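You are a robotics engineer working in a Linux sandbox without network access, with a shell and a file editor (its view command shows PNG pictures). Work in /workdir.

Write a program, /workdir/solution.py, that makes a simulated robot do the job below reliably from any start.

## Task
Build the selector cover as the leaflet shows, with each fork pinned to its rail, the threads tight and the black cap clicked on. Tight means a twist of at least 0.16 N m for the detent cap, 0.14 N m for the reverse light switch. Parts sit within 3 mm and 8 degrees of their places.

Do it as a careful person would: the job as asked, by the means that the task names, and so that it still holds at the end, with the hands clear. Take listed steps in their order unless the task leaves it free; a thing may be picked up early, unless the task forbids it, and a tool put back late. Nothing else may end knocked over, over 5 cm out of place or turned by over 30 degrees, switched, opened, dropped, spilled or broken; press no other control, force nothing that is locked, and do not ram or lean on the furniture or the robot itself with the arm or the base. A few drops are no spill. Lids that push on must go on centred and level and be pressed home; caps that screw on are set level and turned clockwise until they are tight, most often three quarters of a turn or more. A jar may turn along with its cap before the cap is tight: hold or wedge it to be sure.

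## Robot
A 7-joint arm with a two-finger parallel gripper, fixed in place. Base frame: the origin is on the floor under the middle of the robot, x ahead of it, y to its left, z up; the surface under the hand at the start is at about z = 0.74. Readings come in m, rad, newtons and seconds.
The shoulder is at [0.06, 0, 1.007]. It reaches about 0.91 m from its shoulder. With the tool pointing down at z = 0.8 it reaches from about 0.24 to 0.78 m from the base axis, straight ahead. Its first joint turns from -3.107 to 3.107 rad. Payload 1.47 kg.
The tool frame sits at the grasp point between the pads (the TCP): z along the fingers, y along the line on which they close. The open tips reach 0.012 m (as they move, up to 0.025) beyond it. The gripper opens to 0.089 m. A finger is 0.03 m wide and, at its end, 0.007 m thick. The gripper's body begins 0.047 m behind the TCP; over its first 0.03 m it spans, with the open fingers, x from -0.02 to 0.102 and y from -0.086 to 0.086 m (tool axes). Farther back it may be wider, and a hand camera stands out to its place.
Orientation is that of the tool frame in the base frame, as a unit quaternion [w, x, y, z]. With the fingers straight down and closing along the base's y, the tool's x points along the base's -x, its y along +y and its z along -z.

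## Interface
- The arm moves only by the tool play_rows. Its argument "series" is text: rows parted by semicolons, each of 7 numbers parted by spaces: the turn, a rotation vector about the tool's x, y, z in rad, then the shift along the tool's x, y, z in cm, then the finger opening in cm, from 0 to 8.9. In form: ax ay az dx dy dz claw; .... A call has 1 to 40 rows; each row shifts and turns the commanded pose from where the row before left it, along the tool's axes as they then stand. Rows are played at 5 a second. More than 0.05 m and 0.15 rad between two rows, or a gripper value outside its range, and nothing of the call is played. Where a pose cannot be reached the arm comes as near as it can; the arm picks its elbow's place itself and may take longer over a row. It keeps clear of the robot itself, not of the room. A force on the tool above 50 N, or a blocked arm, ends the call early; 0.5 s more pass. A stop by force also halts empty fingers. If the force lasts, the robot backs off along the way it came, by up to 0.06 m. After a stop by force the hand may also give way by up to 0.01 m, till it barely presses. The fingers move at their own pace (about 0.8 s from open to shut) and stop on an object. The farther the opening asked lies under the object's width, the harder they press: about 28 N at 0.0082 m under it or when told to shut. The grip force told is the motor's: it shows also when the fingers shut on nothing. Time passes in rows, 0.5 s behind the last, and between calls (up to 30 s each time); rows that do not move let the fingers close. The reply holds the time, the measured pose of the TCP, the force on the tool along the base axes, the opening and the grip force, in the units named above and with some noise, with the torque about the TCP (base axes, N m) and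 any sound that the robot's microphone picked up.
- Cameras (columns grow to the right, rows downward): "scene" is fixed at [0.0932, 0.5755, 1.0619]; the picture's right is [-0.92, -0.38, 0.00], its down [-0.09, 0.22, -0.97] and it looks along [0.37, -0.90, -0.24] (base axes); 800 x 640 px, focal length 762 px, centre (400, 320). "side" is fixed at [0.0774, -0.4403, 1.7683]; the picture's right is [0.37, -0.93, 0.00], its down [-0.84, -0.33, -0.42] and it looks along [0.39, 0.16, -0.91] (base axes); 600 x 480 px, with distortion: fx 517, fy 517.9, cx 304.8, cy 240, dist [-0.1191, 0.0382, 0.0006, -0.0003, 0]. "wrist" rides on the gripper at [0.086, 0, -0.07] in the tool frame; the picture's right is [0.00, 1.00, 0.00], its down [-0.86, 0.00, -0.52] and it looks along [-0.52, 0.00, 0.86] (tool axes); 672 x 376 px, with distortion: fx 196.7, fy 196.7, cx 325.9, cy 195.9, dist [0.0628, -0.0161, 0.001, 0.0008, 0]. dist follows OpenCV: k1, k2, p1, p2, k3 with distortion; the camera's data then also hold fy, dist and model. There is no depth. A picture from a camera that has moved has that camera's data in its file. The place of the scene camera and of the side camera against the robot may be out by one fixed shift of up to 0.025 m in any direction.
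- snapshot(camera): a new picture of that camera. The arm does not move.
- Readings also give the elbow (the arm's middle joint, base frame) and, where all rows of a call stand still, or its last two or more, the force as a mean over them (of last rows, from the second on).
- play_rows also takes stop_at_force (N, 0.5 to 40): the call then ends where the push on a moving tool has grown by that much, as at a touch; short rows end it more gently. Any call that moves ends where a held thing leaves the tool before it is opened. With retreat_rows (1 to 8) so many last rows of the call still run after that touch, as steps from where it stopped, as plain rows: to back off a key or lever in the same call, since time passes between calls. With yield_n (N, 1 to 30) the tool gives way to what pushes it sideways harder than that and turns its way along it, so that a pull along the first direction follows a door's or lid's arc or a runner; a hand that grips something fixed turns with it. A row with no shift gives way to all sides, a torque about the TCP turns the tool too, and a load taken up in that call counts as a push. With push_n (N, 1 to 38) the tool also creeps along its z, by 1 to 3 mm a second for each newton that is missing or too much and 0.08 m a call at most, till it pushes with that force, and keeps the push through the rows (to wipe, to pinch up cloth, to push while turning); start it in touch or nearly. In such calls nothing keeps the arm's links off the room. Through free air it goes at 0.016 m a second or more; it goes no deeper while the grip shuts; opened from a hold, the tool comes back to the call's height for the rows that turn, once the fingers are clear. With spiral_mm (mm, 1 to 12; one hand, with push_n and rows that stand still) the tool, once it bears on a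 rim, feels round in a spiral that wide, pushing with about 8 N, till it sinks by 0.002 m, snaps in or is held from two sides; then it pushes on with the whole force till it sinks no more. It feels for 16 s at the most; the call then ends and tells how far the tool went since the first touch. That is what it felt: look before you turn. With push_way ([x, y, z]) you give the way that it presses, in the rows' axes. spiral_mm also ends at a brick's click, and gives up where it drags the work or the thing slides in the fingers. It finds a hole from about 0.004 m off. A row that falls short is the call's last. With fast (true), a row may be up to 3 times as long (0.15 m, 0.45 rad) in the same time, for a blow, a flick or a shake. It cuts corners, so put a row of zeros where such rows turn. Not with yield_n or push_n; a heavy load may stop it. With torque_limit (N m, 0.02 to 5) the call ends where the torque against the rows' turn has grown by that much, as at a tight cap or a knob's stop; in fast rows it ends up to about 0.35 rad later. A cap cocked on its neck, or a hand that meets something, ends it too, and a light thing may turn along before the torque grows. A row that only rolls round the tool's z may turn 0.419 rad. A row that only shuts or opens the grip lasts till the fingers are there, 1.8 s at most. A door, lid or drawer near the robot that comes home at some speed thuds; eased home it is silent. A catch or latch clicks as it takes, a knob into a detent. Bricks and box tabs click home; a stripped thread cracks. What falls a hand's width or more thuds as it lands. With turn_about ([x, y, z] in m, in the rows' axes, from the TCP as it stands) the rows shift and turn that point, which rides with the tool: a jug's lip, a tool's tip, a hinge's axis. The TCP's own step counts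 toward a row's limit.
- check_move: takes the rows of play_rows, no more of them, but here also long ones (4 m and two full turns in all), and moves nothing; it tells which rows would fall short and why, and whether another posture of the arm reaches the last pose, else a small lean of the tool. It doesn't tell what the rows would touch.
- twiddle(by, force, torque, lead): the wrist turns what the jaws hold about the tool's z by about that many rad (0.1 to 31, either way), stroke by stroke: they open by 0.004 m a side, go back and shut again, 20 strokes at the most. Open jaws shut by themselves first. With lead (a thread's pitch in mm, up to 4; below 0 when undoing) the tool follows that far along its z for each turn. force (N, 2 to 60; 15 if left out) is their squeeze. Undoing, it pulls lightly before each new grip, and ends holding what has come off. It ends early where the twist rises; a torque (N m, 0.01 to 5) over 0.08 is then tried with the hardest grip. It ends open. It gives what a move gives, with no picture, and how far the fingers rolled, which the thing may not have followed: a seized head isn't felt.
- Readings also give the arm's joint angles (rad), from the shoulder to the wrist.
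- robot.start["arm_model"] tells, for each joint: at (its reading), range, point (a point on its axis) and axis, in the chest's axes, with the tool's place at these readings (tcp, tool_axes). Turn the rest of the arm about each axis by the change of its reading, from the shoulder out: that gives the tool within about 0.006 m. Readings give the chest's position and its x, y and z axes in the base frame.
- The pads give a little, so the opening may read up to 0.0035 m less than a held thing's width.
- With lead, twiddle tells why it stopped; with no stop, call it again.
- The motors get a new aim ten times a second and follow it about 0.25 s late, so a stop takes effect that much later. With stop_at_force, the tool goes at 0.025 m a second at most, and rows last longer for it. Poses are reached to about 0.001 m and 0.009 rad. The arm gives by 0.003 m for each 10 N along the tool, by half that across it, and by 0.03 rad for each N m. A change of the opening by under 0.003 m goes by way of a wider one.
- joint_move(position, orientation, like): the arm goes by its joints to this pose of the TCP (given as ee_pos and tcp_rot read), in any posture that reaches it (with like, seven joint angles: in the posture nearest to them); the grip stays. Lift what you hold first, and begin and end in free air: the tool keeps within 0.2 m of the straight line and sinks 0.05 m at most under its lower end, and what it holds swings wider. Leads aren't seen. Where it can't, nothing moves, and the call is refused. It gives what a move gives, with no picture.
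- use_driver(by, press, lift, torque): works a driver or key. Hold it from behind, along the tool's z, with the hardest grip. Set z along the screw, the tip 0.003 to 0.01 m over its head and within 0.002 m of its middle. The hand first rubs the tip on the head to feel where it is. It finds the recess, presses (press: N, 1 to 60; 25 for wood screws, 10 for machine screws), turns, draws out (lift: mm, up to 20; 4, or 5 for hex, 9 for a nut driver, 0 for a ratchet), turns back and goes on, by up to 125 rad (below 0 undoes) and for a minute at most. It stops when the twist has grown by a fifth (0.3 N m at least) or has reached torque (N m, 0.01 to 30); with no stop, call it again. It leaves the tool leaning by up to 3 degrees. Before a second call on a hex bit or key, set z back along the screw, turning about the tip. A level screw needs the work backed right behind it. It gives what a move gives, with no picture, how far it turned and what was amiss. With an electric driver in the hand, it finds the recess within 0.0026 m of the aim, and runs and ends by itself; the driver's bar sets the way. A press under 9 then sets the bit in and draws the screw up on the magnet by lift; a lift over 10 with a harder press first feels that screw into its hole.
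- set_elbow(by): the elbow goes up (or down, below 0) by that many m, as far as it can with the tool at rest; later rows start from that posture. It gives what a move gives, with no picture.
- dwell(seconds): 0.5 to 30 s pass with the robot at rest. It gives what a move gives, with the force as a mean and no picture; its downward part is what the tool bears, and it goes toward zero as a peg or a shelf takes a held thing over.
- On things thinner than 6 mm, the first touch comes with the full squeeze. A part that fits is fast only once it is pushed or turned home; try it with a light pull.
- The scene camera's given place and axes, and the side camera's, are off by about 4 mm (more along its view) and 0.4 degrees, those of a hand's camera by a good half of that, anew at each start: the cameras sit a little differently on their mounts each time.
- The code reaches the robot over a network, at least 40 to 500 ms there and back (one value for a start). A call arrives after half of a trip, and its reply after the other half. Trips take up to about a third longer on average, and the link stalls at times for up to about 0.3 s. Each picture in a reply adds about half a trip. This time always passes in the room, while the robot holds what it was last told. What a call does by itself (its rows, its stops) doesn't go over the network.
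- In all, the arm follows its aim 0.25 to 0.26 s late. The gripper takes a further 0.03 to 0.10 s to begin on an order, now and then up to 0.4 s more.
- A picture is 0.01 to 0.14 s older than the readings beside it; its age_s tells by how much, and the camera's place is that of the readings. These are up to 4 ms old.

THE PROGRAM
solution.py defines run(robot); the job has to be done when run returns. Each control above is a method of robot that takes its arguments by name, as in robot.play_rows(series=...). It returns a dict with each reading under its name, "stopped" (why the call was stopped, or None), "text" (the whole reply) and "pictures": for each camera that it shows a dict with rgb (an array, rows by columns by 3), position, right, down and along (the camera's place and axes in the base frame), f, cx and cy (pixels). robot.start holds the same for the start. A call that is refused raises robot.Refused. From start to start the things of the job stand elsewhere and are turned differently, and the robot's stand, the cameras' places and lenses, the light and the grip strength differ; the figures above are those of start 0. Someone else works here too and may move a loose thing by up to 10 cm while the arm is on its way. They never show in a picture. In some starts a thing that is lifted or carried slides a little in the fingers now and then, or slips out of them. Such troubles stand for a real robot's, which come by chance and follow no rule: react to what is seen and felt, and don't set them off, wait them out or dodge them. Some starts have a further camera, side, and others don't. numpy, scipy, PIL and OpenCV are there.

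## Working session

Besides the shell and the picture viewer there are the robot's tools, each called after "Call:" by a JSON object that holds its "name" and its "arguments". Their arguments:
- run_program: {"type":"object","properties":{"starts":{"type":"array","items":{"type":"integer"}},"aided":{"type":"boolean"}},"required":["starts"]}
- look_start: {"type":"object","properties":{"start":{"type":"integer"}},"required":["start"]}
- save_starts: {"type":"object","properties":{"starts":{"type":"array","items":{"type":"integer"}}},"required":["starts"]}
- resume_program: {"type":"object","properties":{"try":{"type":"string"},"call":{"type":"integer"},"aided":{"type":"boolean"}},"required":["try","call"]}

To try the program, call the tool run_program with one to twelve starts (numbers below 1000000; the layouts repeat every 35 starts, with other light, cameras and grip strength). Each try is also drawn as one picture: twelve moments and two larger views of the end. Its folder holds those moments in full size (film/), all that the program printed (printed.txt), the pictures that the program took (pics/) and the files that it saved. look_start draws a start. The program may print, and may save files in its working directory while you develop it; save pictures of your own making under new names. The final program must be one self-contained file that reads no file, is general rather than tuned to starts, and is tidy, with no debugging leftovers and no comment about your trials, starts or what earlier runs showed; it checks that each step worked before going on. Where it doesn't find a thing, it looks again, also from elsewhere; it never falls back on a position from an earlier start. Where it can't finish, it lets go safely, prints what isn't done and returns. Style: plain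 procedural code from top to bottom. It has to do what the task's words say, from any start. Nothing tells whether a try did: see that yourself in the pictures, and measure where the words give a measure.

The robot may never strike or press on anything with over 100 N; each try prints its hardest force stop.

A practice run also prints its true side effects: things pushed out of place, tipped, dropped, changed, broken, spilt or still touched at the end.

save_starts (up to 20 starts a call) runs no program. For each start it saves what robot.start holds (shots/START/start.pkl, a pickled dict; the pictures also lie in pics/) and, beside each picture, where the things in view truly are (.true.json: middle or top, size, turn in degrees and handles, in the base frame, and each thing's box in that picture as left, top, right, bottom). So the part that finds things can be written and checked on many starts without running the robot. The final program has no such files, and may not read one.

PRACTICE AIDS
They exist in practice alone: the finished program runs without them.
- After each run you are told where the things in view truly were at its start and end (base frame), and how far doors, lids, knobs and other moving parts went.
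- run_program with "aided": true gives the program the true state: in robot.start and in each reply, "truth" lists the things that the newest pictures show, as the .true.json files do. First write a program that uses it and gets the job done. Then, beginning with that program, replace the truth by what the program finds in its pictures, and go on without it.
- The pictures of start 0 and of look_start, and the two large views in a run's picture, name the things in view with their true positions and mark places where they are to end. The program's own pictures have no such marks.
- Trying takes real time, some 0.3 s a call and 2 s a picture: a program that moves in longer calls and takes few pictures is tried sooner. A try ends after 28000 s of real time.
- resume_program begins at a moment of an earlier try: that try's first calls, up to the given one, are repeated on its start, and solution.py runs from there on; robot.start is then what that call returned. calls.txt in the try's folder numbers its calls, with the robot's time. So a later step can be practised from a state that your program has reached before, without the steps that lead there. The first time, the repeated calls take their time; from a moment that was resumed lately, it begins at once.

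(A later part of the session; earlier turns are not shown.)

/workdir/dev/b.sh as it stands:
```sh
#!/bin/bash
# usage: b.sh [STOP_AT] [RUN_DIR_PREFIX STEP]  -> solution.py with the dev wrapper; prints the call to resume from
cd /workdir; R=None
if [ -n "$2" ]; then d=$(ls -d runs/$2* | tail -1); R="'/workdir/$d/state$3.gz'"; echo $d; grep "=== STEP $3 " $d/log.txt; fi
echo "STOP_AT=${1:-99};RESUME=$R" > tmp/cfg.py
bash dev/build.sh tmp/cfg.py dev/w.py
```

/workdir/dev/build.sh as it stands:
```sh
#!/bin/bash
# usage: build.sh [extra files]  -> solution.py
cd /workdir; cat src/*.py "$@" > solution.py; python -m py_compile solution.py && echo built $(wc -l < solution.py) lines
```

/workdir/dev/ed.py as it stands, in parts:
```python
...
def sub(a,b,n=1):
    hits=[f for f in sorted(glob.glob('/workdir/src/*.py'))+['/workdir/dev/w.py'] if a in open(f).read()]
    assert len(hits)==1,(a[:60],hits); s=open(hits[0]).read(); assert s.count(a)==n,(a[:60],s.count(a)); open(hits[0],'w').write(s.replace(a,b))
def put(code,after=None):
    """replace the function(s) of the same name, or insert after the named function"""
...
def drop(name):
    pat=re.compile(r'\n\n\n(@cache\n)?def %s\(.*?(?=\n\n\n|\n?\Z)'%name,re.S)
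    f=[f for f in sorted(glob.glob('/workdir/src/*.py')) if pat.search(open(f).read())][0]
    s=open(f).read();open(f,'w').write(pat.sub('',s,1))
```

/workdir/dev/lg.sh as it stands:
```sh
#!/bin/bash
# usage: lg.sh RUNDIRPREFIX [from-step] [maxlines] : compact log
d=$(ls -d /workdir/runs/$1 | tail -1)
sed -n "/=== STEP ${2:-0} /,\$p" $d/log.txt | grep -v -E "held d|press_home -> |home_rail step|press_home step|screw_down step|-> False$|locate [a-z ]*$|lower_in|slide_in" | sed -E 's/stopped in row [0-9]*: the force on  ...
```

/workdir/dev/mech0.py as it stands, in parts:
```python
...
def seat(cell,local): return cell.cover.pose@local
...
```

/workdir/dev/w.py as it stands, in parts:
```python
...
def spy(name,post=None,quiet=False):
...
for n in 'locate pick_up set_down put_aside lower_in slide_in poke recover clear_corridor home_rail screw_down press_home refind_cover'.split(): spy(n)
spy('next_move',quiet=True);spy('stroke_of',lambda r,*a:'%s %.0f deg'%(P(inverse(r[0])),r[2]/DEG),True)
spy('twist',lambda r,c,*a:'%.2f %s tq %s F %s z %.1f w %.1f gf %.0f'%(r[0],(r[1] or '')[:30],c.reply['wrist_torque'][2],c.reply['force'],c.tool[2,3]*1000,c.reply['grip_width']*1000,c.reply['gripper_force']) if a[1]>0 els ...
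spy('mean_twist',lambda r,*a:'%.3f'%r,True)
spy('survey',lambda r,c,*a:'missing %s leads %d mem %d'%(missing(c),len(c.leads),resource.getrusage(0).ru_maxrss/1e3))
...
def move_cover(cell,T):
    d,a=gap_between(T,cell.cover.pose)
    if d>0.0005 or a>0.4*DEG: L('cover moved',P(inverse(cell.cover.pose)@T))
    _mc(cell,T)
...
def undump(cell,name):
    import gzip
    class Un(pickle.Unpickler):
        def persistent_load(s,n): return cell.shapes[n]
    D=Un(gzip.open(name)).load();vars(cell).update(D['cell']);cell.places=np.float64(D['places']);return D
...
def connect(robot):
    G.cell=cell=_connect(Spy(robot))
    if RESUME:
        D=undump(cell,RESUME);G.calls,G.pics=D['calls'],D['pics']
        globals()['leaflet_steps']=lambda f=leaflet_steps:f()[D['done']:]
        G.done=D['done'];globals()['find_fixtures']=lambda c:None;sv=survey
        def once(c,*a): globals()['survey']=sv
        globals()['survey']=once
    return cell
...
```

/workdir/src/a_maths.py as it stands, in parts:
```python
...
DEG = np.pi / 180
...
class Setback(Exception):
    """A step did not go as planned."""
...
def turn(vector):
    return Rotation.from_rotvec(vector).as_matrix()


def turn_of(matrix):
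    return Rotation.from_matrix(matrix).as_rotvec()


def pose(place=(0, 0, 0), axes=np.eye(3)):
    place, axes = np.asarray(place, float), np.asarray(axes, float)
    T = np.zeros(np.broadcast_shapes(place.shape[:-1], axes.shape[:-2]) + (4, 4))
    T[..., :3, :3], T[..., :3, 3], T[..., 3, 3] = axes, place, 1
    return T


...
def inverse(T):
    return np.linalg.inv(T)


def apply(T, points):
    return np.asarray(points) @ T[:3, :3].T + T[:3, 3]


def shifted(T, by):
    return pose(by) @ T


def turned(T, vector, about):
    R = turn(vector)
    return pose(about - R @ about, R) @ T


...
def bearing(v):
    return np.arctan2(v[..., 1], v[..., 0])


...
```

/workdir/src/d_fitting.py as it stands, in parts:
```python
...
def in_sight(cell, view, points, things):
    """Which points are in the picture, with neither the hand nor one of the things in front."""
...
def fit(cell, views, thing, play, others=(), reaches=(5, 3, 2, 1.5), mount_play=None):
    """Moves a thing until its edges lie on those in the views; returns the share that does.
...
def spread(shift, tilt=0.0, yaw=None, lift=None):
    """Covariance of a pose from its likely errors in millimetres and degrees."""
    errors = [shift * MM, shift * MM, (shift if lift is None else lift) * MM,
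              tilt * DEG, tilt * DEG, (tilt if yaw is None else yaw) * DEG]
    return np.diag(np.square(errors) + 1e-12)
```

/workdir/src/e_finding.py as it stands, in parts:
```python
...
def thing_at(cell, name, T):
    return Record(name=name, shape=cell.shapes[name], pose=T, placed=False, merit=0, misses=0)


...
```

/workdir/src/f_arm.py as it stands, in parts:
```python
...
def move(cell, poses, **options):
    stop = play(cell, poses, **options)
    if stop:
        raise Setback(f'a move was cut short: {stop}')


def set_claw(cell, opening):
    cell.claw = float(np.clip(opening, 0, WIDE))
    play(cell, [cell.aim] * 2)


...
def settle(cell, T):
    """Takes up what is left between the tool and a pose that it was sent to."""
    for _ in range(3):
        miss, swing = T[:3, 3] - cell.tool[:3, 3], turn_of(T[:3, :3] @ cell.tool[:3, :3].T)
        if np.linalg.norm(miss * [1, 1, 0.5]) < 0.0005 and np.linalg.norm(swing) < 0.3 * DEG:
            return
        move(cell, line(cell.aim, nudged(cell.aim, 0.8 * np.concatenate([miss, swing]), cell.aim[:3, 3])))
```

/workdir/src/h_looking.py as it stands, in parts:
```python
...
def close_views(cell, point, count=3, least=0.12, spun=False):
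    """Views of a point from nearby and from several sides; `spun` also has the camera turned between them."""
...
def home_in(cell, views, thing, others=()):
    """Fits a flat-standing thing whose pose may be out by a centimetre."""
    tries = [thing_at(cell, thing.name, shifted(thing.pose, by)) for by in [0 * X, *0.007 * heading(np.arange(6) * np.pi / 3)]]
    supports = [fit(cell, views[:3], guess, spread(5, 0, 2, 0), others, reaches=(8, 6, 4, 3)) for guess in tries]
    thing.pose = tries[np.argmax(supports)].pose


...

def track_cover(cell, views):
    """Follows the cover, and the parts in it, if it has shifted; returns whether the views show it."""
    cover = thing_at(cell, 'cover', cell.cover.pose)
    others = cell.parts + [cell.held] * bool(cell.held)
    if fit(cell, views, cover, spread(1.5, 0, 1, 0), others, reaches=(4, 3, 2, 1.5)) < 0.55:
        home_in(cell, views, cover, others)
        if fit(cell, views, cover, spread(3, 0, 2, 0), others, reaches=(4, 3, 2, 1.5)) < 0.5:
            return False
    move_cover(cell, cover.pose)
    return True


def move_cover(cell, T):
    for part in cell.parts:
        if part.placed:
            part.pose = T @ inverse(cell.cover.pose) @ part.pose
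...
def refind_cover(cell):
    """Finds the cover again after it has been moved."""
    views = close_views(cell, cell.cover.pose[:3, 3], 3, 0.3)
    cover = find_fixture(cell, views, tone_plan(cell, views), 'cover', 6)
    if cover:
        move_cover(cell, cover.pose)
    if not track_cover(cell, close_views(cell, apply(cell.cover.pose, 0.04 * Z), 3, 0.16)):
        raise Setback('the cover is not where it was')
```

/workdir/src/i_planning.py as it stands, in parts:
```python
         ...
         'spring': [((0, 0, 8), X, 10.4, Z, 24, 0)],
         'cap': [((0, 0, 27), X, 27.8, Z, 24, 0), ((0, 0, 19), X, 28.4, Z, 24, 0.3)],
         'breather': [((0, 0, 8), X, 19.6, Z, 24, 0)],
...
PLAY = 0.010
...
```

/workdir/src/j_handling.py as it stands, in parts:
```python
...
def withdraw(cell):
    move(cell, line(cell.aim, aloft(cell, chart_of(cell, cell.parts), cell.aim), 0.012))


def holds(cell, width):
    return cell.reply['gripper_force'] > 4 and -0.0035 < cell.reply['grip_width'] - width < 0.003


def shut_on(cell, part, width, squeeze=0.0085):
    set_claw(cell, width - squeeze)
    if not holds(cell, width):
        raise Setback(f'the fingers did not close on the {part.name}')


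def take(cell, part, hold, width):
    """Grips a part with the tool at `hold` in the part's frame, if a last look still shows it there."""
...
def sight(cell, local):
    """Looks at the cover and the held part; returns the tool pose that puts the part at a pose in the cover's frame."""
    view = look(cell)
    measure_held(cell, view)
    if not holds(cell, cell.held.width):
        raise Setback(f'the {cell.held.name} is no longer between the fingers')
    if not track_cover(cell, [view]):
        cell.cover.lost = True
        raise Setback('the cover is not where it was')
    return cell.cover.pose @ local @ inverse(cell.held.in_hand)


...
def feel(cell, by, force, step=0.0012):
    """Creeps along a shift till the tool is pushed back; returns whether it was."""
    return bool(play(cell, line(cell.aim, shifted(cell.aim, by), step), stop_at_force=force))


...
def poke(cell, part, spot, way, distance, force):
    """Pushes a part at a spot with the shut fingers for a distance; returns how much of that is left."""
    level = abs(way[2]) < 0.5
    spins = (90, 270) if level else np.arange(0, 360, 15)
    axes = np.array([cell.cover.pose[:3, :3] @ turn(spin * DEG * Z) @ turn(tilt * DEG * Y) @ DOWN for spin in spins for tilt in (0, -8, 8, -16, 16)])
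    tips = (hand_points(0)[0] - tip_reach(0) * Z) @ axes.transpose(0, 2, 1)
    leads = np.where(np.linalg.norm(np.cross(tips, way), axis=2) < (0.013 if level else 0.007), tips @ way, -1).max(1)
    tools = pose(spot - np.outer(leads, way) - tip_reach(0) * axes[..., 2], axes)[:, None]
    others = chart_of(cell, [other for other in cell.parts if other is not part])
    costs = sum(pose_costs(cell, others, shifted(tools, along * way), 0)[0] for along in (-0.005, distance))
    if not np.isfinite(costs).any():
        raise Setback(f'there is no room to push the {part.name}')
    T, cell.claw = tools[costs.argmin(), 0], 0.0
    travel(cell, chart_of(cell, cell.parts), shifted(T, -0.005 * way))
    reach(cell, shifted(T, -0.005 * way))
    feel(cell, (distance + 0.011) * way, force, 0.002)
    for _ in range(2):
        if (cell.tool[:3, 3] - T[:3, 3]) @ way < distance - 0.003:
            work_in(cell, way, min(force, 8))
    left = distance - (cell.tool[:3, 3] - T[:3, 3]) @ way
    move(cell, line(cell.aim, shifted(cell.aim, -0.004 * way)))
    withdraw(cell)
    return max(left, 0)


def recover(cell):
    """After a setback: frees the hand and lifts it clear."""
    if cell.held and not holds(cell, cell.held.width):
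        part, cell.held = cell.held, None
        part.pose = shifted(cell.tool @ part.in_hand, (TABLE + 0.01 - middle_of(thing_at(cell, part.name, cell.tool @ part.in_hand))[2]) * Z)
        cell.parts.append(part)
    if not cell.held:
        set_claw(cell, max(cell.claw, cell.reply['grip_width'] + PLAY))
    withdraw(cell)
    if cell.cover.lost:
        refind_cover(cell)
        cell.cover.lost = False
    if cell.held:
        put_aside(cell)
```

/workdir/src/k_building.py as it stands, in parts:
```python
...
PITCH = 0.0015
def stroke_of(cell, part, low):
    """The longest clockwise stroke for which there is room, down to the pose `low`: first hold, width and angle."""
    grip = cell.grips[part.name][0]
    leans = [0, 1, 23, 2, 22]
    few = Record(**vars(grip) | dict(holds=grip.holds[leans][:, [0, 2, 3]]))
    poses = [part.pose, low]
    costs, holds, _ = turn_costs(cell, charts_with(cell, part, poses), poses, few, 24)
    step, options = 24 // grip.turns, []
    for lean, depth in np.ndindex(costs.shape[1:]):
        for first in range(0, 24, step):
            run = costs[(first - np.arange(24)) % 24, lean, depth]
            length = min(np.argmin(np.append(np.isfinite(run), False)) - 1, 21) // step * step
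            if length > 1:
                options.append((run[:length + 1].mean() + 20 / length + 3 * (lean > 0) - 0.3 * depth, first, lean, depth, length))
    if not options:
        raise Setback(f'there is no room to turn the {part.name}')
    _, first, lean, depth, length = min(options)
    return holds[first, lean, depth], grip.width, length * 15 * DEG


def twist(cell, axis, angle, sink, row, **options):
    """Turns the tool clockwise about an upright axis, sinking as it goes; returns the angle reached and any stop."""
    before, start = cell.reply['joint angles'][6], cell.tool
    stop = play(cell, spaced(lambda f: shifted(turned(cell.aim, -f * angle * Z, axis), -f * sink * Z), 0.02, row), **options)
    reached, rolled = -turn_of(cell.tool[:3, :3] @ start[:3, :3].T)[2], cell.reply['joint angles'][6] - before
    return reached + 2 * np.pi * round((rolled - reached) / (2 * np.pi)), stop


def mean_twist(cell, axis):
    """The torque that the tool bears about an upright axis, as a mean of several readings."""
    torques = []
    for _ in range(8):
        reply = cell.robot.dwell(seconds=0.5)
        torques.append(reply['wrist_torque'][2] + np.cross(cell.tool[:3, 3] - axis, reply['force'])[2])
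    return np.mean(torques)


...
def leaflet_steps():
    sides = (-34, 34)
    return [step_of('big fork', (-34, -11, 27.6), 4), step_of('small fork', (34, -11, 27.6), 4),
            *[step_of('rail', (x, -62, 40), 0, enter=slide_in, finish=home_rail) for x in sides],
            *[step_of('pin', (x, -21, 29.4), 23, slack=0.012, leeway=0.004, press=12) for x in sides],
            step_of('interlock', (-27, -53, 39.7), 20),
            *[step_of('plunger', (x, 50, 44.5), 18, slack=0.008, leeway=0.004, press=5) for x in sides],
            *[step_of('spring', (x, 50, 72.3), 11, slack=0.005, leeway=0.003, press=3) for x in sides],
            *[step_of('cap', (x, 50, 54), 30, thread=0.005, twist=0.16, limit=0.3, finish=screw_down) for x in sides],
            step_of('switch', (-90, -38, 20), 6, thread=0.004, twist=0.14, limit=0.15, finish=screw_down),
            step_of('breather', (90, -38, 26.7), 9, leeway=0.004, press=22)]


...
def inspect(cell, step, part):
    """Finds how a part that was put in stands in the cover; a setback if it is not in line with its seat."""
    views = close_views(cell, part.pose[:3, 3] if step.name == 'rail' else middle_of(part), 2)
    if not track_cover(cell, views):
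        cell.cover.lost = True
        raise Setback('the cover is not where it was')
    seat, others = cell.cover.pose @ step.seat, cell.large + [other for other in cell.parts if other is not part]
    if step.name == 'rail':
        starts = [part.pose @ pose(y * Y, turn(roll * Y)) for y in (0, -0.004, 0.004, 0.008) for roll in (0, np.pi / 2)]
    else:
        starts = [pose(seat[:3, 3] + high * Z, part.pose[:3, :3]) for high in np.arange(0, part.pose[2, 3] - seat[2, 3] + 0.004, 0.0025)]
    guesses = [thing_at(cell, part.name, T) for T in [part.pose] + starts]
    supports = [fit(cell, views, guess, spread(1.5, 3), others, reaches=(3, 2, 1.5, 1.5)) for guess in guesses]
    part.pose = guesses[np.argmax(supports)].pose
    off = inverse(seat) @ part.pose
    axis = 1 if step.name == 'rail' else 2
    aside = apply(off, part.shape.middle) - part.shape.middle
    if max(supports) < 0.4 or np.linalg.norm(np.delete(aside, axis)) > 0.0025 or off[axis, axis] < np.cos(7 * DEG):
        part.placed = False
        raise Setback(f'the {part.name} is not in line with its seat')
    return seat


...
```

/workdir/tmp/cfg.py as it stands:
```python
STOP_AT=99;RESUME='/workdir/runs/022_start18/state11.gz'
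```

```bash
cd /workdir; cat runs/023_start18/log.txt | cut -c1-520
```

```text
449 913 2  noise [0.0, 0.01, 0.01, 0.01, -0.02, 0.02, 0.02, 0.01] [-0.01, 0.0, -0.01, 0.01, 0.04, 0.03, 0.04, 0.02]
449 913 2  stroke_of -> [-0.   -0.   44.92] r[154.53 -92.31  -0.  ] 315 deg
455 955 2  shut_on -> w 29.0 f 25 F [-0.5, 0.4, -0.1]
456 955 2  yaw [76.0] w 0.029 25.4
458 960 2  yaw [100.0]
644 1166 3  22 [0, 3, 3, 3, 4, 8, 11, 10, 11, 11, [86.0], 12, 14, 13, 16, 18, 19, 17, 14, 13, 11, [80.0], 15, 16, 14, 21, 20, 21, 24, 21, 16, 15, [76.0], 10, 11, 12, 14, 16, 18, 15, 15, 13, 13, [76.0], 19, 18, 21, 21, 26, 15, 16, 15, 1, 9, [76.0], 15, 16, 18, 21, 13, 14, 13, 13, 16, 19, [76.0]]
644 1166 3  [28.4, 28.4, 28.4, 28.4, 28.4, 28.4, 28.4, 28.4, 28.4, 28.4, 28.4, 28.4, 28.4, 28.4, 28.4, 28.4, 28.4, 28.7, 28.7, 28.3, 28.3, 28.3, 28.3, 28.3, 28.3, 28.3, 28.3, 28.4, 28.4, 28.4, 28.3, 28.3, 28.3, 28.3, 28.3, 28.3, 29.2, 29.2, 29.2, 28.5, 28.5, 28.5, 28.5, 28.5, 28.5, 28.5, 28.7, 28.4, 28.4, 28.4, 28.4, 28.4, 28.4, 28.4, 28.8, 28.8, 28.5, 28.5, 28.5, 28.5]
646 1170 3  yaw [76.0]
647 1172 3  stroke_of -> [-0.   -0.   44.92] r[154.53 -92.31  -0.  ] 315 deg
652 1180 3  shut_on -> w 28.9 f 26 F [0.6, -0.3, 0.7]
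653 1180 3  yaw [76.0] w 0.0289 26.1
655 1186 4  yaw [115.0]
841 1393 4  4 [0, 1, 1, -2, 1, 2, 4, 2, 0, 1, [99.0], 0, 5, 6, 4, 9, 11, 13, 14, 13, 16, [83.0], 15, 19, 22, 19, 25, 24, 29, 24, 21, 8, [75.0], 16, 6, 6, 8, 14, 18, 24, 21, 17, 15, [74.0], 6, 13, 17, 22, 25, 26, 21, 11, 13, 5, [74.0], 11, 16, 16, 20, 25, 27, 17, 15, 5, 12, [73.0]]
841 1393 4  [28.9, 28.9, 28.9, 28.9, 28.9, 28.9, 28.9, 28.9, 28.9, 28.9, 28.9, 28.9, 28.9, 28.9, 28.9, 28.9, 28.9, 28.9, 28.9, 28.9, 28.9, 28.9, 28.9, 28.9, 28.9, 28.9, 28.9, 28.9, 28.9, 28.9, 28.9, 28.9, 28.9, 28.9, 28.9, 28.9, 28.9, 28.9, 28.9, 28.9, 28.9, 28.9, 28.9, 28.9, 28.9, 28.9, 28.9, 28.9, 28.9, 28.9, 28.9, 28.9, 28.9, 28.9, 28.9, 28.9, 28.9, 28.9, 28.9, 28.9]
843 1397 4  yaw [73.0]
```

```bash
cd /workdir
python - <<'EOF'
exec(open('dev/ed.py').read())
sub("'cap': [((0, 0, 27), X, 27.8, Z, 24, 0), ((0, 0, 19), X, 28.4, Z, 24, 0.3)]","'cap': [((0, 0, 11), X, 28.6, Z, 24, 0.4), ((0, 0, 19), X, 28.6, Z, 24, 0.2), ((0, 0, 27), X, 28.2, Z, 24, 0)]")
sub("return holds[first, lean, depth], grip.width, length * 15 * DEG","return holds[first, lean, depth], length * 15 * DEG")
sub("first hold, width and angle.","its first hold and its angle.")
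drop('mean_twist')
put('''
def torque_about(cell, axis):
    reply = cell.robot.dwell(seconds=0.5)
    return reply['wrist_torque'][2] + np.cross(cell.tool[:3, 3] - axis, reply['force'])[2]


def tighten(cell, axis, angle, enough, width):
    """Turns on in small steps till the twist is enough or the stroke ends, then opens; returns the highest twist held."""
    torques, highest = [0, 0], 0
    while len(torques) * 0.035 < angle and highest < enough:
        move(cell, [turned(cell.aim, -0.035 * Z, axis)])
        torques.append(torque_about(cell, axis))
        highest = max(highest, np.mean(torques[-3:]))
    set_claw(cell, width + PLAY)
    return highest - np.mean([torque_about(cell, axis) for _ in range(6)])


def screw_down(cell, step, part, seat):
    """Runs a threaded part down stroke by stroke, then tightens it and measures the twist."""
    high, grip, axis = (inverse(seat) @ part.pose)[2, 3], cell.grips[part.name][0], seat[:3, 3]
    if part.twist > step.twist + 0.015 and high < 0.002:
        return True
    low = pose(axis, turn(bearing(part.pose[:3, 0]) * Z))
    part.pose = shifted(low, high * Z)
    hold, angle = stroke_of(cell, part, low)
    take(cell, part, hold, grip.width)
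    facet, used = 2 * np.pi / grip.turns, 0
    for _ in range(int(30 / angle) + 2):
        sink = np.clip(high, 0, PITCH * (angle - used) / (2 * np.pi))
        reached, stop = twist(cell, axis, angle - used, sink + 0.0003, 0.14, torque_limit=0.09)
        high -= sink * reached / (angle - used)
        part.pose = shifted(turned(low, -(used + reached) * Z, axis), high * Z)
        back = facet * np.floor((used + reached) / facet + 0.15)
        used += reached - back
        set_claw(cell, grip.width + PLAY)
        twist(cell, axis, -back, 0, 0.42, fast=True)
        settle(cell, shifted(turned(low, -used * Z, axis), high * Z) @ hold)
        shut_on(cell, part, grip.width)
        if stop:
            break
    start = cell.tool
    part.twist = tighten(cell, axis, min(angle - used, 1.6), step.twist + 0.07, grip.width)
    part.pose = turned(part.pose, turn_of(cell.tool[:3, :3] @ start[:3, :3].T) * Z, axis)
    withdraw(cell)
    return False
''',after='twist')
sub("placed=False, merit=0, misses=0)","placed=False, merit=0, misses=0, twist=0)")
sub("twist=0.16, limit=0.3,","twist=0.16,");sub("twist=0.14, limit=0.15,","twist=0.14,")
sub("r[2]/DEG),True)","r[1]/DEG),True)")
sub("spy('mean_twist',lambda r,*a:'%.3f'%r,True)","""TQ=[];_tq=torque_about
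def torque_about(c,a): TQ.append(_tq(c,a));return TQ[-1]
def _t(r,*a): m='%.3f %s'%(r,[int(100*t) for t in TQ]);TQ.clear();return m
spy('tighten',_t,True)""")
sub("D=undump(cell,RESUME);","D=undump(cell,RESUME);[vars(p).update(vars(thing_at(cell,p.name,p.pose))|vars(p)) for p in cell.parts];")
EOF
bash dev/b.sh 99 022_start18 11
```

```text
runs/022_start18
433 765 11  === STEP 11 cap
built 1997 lines
```

Call:
{"name": "resume_program", "arguments": {"try": "runs/022_start18", "call": 433}}

```text
start 18: the program ran to its end; ended at 1433 s after 412 calls; force stops 0; side effects: none; picture: runs/024_start18/film.png
truly, at the start (base frame, m): selector cover middle [0.567, 0.28, 0.771], turned -108.0 degrees; big shift fork middle [0.531, 0.457, 0.781], turned 16.0 degrees; selector rail middle [0.394, 0.312, 0.748], turned -27.0 degrees; fork pin middle [0.281, 0.439, 0.757], turned -91.0 degrees; detent plunger middle [0.433, 0.706, 0.759], turned -130.0 degrees; detent spring middle [0.456, 0.601, 0.758], turned -5.0 degrees; small shift fork middle [0.598, -0.02, 0.768], turned -140.0 degrees; selector rail middle [0.395, -0.099, 0.756], turned 15.0 degrees; fork pin middle [0.299, -0.006, 0.757], turned 9.0 degrees; detent plunger middle [0.313, 0.191, 0.759], turned 20.0 degrees; detent spring middle [0.31, 0.113, 0.748], turned -120.0 degrees; interlock plunger middle [0.264, 0.289, 0.747], turned -68.0 degrees; detent cap middle [0.415, 0.492, 0.769], turned 52.0 degrees; detent cap middle [0.464, -0.036, 0.769], turned 167.0 degrees; reverse light switch middle [0.276, 0.069, 0.76], turned 23.0 degrees; breather cap middle [0.42, 0.148, 0.747], turned -164.0 degrees
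truly, at the end (base frame, m): selector cover middle [0.567, 0.28, 0.771], turned -108.0 degrees; big shift fork middle [0.567, 0.315, 0.799], turned -108.0 degrees; selector rail middle [0.547, 0.25, 0.78], turned -108.0 degrees; fork pin middle [0.557, 0.319, 0.787], turned -109.0 degrees; detent plunger middle [0.624, 0.297, 0.803], turned 82.0 degrees; detent spring middle [0.604, 0.233, 0.82], turned -116.0 degrees; small shift fork middle [0.546, 0.251, 0.796], turned -108.0 degrees; selector rail middle [0.568, 0.315, 0.78], turned -108.0 degrees; fork pin middle [0.537, 0.254, 0.787], turned 15.0 degrees; interlock plunger middle [0.516, 0.297, 0.78], turned -108.0 degrees; detent cap middle [0.604, 0.232, 0.813], turned -66.0 degrees; detent cap middle [0.625, 0.297, 0.813], turned -107.0 degrees; reverse light switch middle [0.558, 0.377, 0.78], turned 65.0 degrees; breather cap middle [0.503, 0.206, 0.774], turned 67.0 degrees; second grey parts board middle [0.438, -0.005, 0.753], turned -90.0 degrees; selector leaflet middle [0.804, 0.208, 0.873], turned -94.0 degrees
```

```bash
cd /workdir; bash dev/lg.sh 024_start18 11 80
```

```text
433 765 2 === STEP 11 cap
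439 775 3 locate -> <cap [464 -36 750.] tilt 1 m0.64>
439 775 6 next_move -> <plan c0.0 lift 0.0 hold [-0 -0 44.9] r[120.74 -133.5 0 ]>
439 775 6 pick_up
446 789 6 shut_on -> w 28.9 f 24 F [0.2, -0.2, 0.2]
454 806 7 STOP force F [-0.1, 0.4, 0.8] left 2.2
454 806 7 feel -> True tool [-33.74 49.77 103.6 ] F [-0.35 -0.22 0.8 ]
462 816 7 inspect -> [0.23 0.11 4.2 ] r[0.99 0.15 -175.77]
462 816 8 stroke_of -> [0 0 28.88] r[109.58 142.8 0 ] 315 deg
470 840 8 twist -> 5.49 tq 0.03 F [-1.7, 3.3, 1.0] z 824.9 w 28.9 gf 24
477 858 8 twist -> 5.51 tq 0.04 F [2.0, 1.7, -0.3] z 824.8 w 29.0 gf 23
484 876 8 twist -> 5.50 tq 0.01 F [1.7, 1.3, 0.6] z 822.9 w 28.7 gf 27
491 890 8 twist -> 2.04 stopped in row 17: the torque tq -0.1 F [-1.6, 1.9, 0.9] z 822.5 w 28.8 gf 22
521 918 8 tighten -> 0.300 [12, 14, 11, 22, 21, 14, 22, 29, 30, -1, -4, -1, -3, 0, -3]
528 934 9 inspect -> [-0 0.03 -0.08] r[-0.02 -0.57 48.88]
528 934 9 screw_down -> True
528 934 9 === STEP 12 cap
534 942 9 locate -> <cap [415 492 750.] tilt 1 m0.64>
534 942 12 next_move -> <plan c0.0 lift 0.0 hold [-0 0 44.9] r[29.55 -177.56 -0 ]>
534 942 12 pick_up
539 953 12 shut_on -> w 28.6 f 24 F [1.0, -0.2, -1.1]
544 967 12 feel -> False tool [34.28 49.93 103.9 ] F [0.63 -0.64 2.5 ]
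550 974 13 inspect -> [0.02 -0.03 3.9 ] r[-0.51 0.06 -16.92]
550 974 13 stroke_of -> [-0 -0 28.88] r[155.88 -90 -0 ] 315 deg
557 996 13 twist -> 5.49 tq -0.03 F [1.2, -0.8, -2.2] z 825.5 w 28.9 gf 24
564 1015 13 twist -> 5.51 tq -0.06 F [0.3, -0.6, 0.4] z 824.8 w 28.8 gf 22
571 1033 13 twist -> 5.50 tq 0.06 F [-2.0, -2.4, -0.6] z 822.6 w 28.7 gf 22
578 1047 13 twist -> 2.04 stopped in row 17: the torque tq -0.13 F [1.0, 0.0, -0.1] z 822.2 w 28.8 gf 28
623 1091 14 tighten -> 0.257 [14, 15, 16, 20, 18, 21, 17, 15, 14, 4, 10, 12, 16, 22, 27, 26, 1, -1, 0, 0, 0, -3]
630 1107 14 inspect -> [0.08 0.15 -0.21] r[0.95 -0.09 -166 ]
630 1107 14 screw_down -> True
630 1107 14 === STEP 13 switch
636 1118 15 locate -> <switch [276 69 740.] tilt 0 m0.50>
636 1118 16 next_move -> <plan c0.5 lift 0.0 hold [4.4 -0 34.49] r[178.46 -0 -23.49]>
636 1118 16 pick_up
640 1128 17 shut_on -> w 23.9 f 27 F [0.8, 0.0, 0.3]
646 1140 17 STOP force F [0.6, 0.7, 0.0] left 3.0
646 1140 17 feel -> True tool [-94.35 -36.95 58.8 ] F [-0.85 0.36 -0 ]
654 1150 17 inspect -> [0.15 0.23 3.85] r[-0.44 -0.57 164.92]
654 1150 18 stroke_of -> [0 0 35.07] r[90 155.88 0 ] 60 deg
660 1164 18 twist -> 1.05 tq 0.03 F [1.4, 4.3, 1.6] z 799.1 w 23.8 gf 28
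666 1174 18 twist -> 1.04 tq 0.01 F [0.6, 0.9, -0.5] z 799.1 w 24.1 gf 23
672 1182 18 twist -> 1.05 tq 0.01 F [-0.2, 0.8, 2.3] z 798.4 w 24.2 gf 22
678 1191 18 twist -> 1.04 tq 0.01 F [0.8, -2.3, 3.9] z 797.7 w 23.8 gf 28
685 1201 18 twist -> 1.05 tq 0.02 F [-3.5, -3.5, 1.0] z 797.9 w 24.1 gf 23
692 1211 18 twist -> 1.06 tq 0.0 F [-1.4, 1.4, 1.8] z 797.6 w 23.8 gf 22
699 1221 18 twist -> 1.04 tq 0.03 F [0.7, 5.8, 0.8] z 796.7 w 24.1 gf 22
704 1229 18 twist -> 1.04 tq 0.03 F [-3.9, -2.4, 1.9] z 797.7 w 24.1 gf 22
711 1239 18 twist -> 1.05 tq 0.01 F [1.4, 4.2, 0.5] z 797.2 w 23.9 gf 23
718 1249 18 twist -> 1.05 tq 0.0 F [-0.6, 2.0, -0.6] z 796.7 w 23.8 gf 27
725 1258 18 twist -> 1.05 tq 0.06 F [-4.0, 0.7, 0.6] z 796.0 w 24.2 gf 23
732 1268 18 twist -> 1.04 tq 0.01 F [-4.1, -2.0, 2.3] z 796.0 w 23.9 gf 22
739 1278 18 twist -> 1.05 tq 0.03 F [-2.2, -3.4, 2.7] z 796.1 w 24.1 gf 22
746 1289 18 twist -> 1.05 tq 0.01 F [-6.1, -2.6, 3.1] z 795.5 w 24.0 gf 28
753 1299 18 twist -> 1.04 tq 0.04 F [-4.9, -3.2, 3.9] z 795.4 w 23.9 gf 23
760 1309 18 twist -> 1.05 tq 0.01 F [-2.2, -3.5, 3.0] z 794.9 w 24.3 gf 22
767 1319 18 twist -> 1.05 tq 0.02 F [-4.1, -2.6, 0.4] z 795.2 w 24.0 gf 22
774 1329 18 twist -> 0.71 stopped in row 7: the torque g tq -0.15 F [-0.8, -1.3, 0.2] z 794.8 w 24.3 gf 22
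799 1350 18 tighten -> 0.224 [16, 12, 17, 16, 27, 21, 1, 0, -3, 1, -1, 0]
806 1367 19 inspect -> [0 -0.19 0.02] r[-0.38 0.37 113.11]
806 1367 19 screw_down -> True
806 1367 19 === STEP 14 breather
812 1376 20 locate -> <breather [420 148 739.] tilt 1 m0.63>
812 1376 20 next_move -> <plan c0.2 lift 0.0 hold [-0 -0 28.14] r[96.63 -151.86 0 ]>
812 1376 20 pick_up
819 1390 20 shut_on -> w 20.2 f 22 F [-0.8, 0.6, 0.1]
827 1405 21 STOP force F [0.5, -0.5, 0.7] left 3.2
827 1405 21 feel -> True tool [92.69 -36.73 54.7 ] F [0.32 0.63 0.7 ]
835 1415 21 inspect -> [-0.3 0.01 -0.39] r[1.65 -1.05 148.35]
835 1415 21 poke <breather [503 206 766.] tilt 1 m0.63> [502.99 206.14 780.81] [-0 -0 -1000.] -0.0004 22
838 1423 21 HEARD ['heard: snap']
838 1425 21 feel -> False tool [89.5 -37.94 65.5 ] F [3.98 -3.56 10.7 ]
840 1427 21 poke -> 0
844 1431 22 inspect -> [0.03 0.23 -2.02] r[0.52 -1.05 148.43]
845 1433 22 END mem 183.844
```

```bash
cd /workdir; python - <<'EOF'
exec(open('dev/ed.py').read())
sub("feel(cell, (distance + 0.011) * way, force, 0.002)","feel(cell, (distance + 0.009 + 0.0004 * force) * way, force, 0.002)")
put('''
def track_cover(cell, views):
    """Follows the cover, and the parts in it, if it has shifted; a setback if the views do not show it where they should."""
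    cover = thing_at(cell, 'cover', cell.cover.pose)
    others = cell.parts + [cell.held] * bool(cell.held)
    if sum(in_sight(cell, view, apply(cover.pose, cover.shape.edges[::9, 0]), []).mean() for view in views) < 0.3:
        return
    if fit(cell, views, cover, spread(1.5, 0, 1, 0), others, reaches=(4, 3, 2, 1.5)) < 0.55:
        home_in(cell, views, cover, others)
        cell.cover.lost = fit(cell, views, cover, spread(3, 0, 2, 0), others, reaches=(4, 3, 2, 1.5)) < 0.5
        if cell.cover.lost:
            raise Setback('the cover is not where it was')
    move_cover(cell, cover.pose)
    cell.cover.lost = False
''')
sub('''    if not track_cover(cell, close_views(cell, apply(cell.cover.pose, 0.04 * Z), 3, 0.16)):
        raise Setback('the cover is not where it was')
''','''    track_cover(cell, close_views(cell, apply(cell.cover.pose, 0.04 * Z), 3, 0.16))
''')
sub('''    if not track_cover(cell, [view]):
        cell.cover.lost = True
        raise Setback('the cover is not where it was')
''','''    track_cover(cell, [view])
''')
sub('''    if not track_cover(cell, views):
        cell.cover.lost = True
        raise Setback('the cover is not where it was')
''','''    track_cover(cell, views)
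''')
sub('''        refind_cover(cell)
        cell.cover.lost = False
''','''        refind_cover(cell)
''')
EOF
bash dev/b.sh 99; cat > dev/sum.sh <<'EOF'
#!/bin/bash
# usage: sum.sh RUNNUMBER : setbacks and ends of all starts of a run
for d in $(ls -d /workdir/runs/$1_start* | sort -V); do echo "## ${d##*/} $(grep -c '=== STEP' $d/log.txt) steps, $(tail -1 $d/log.txt | cut -c1-60) tw $(grep -o 'tighten -> [0-9.-]*' $d/log.txt | cut -c12-15 | tr '\n' ' ')"
grep -E "PRINT|Error|left the|thud|crack|REFUSED|NOROUTE|WARN" $d/log.txt | grep -v Stopped | sed -E 's/ +/ /g; s/^([0-9]+) [0-9]+ [0-9]+ /\1 /; s/PRINT //' | awk '{k=$0; sub(/^[0-9]+ /,"",k); if(!(k in n)){o[++c]=k; f[k]=$1}; n[k]++} END{for(i=1;i<=c;i++) print "   " f[o[i]], substr(o[i],1,110), (n[o[i]]>1?"x" n[o[i]]:"")}'; done
EOF
```

```text
built 1994 lines
```

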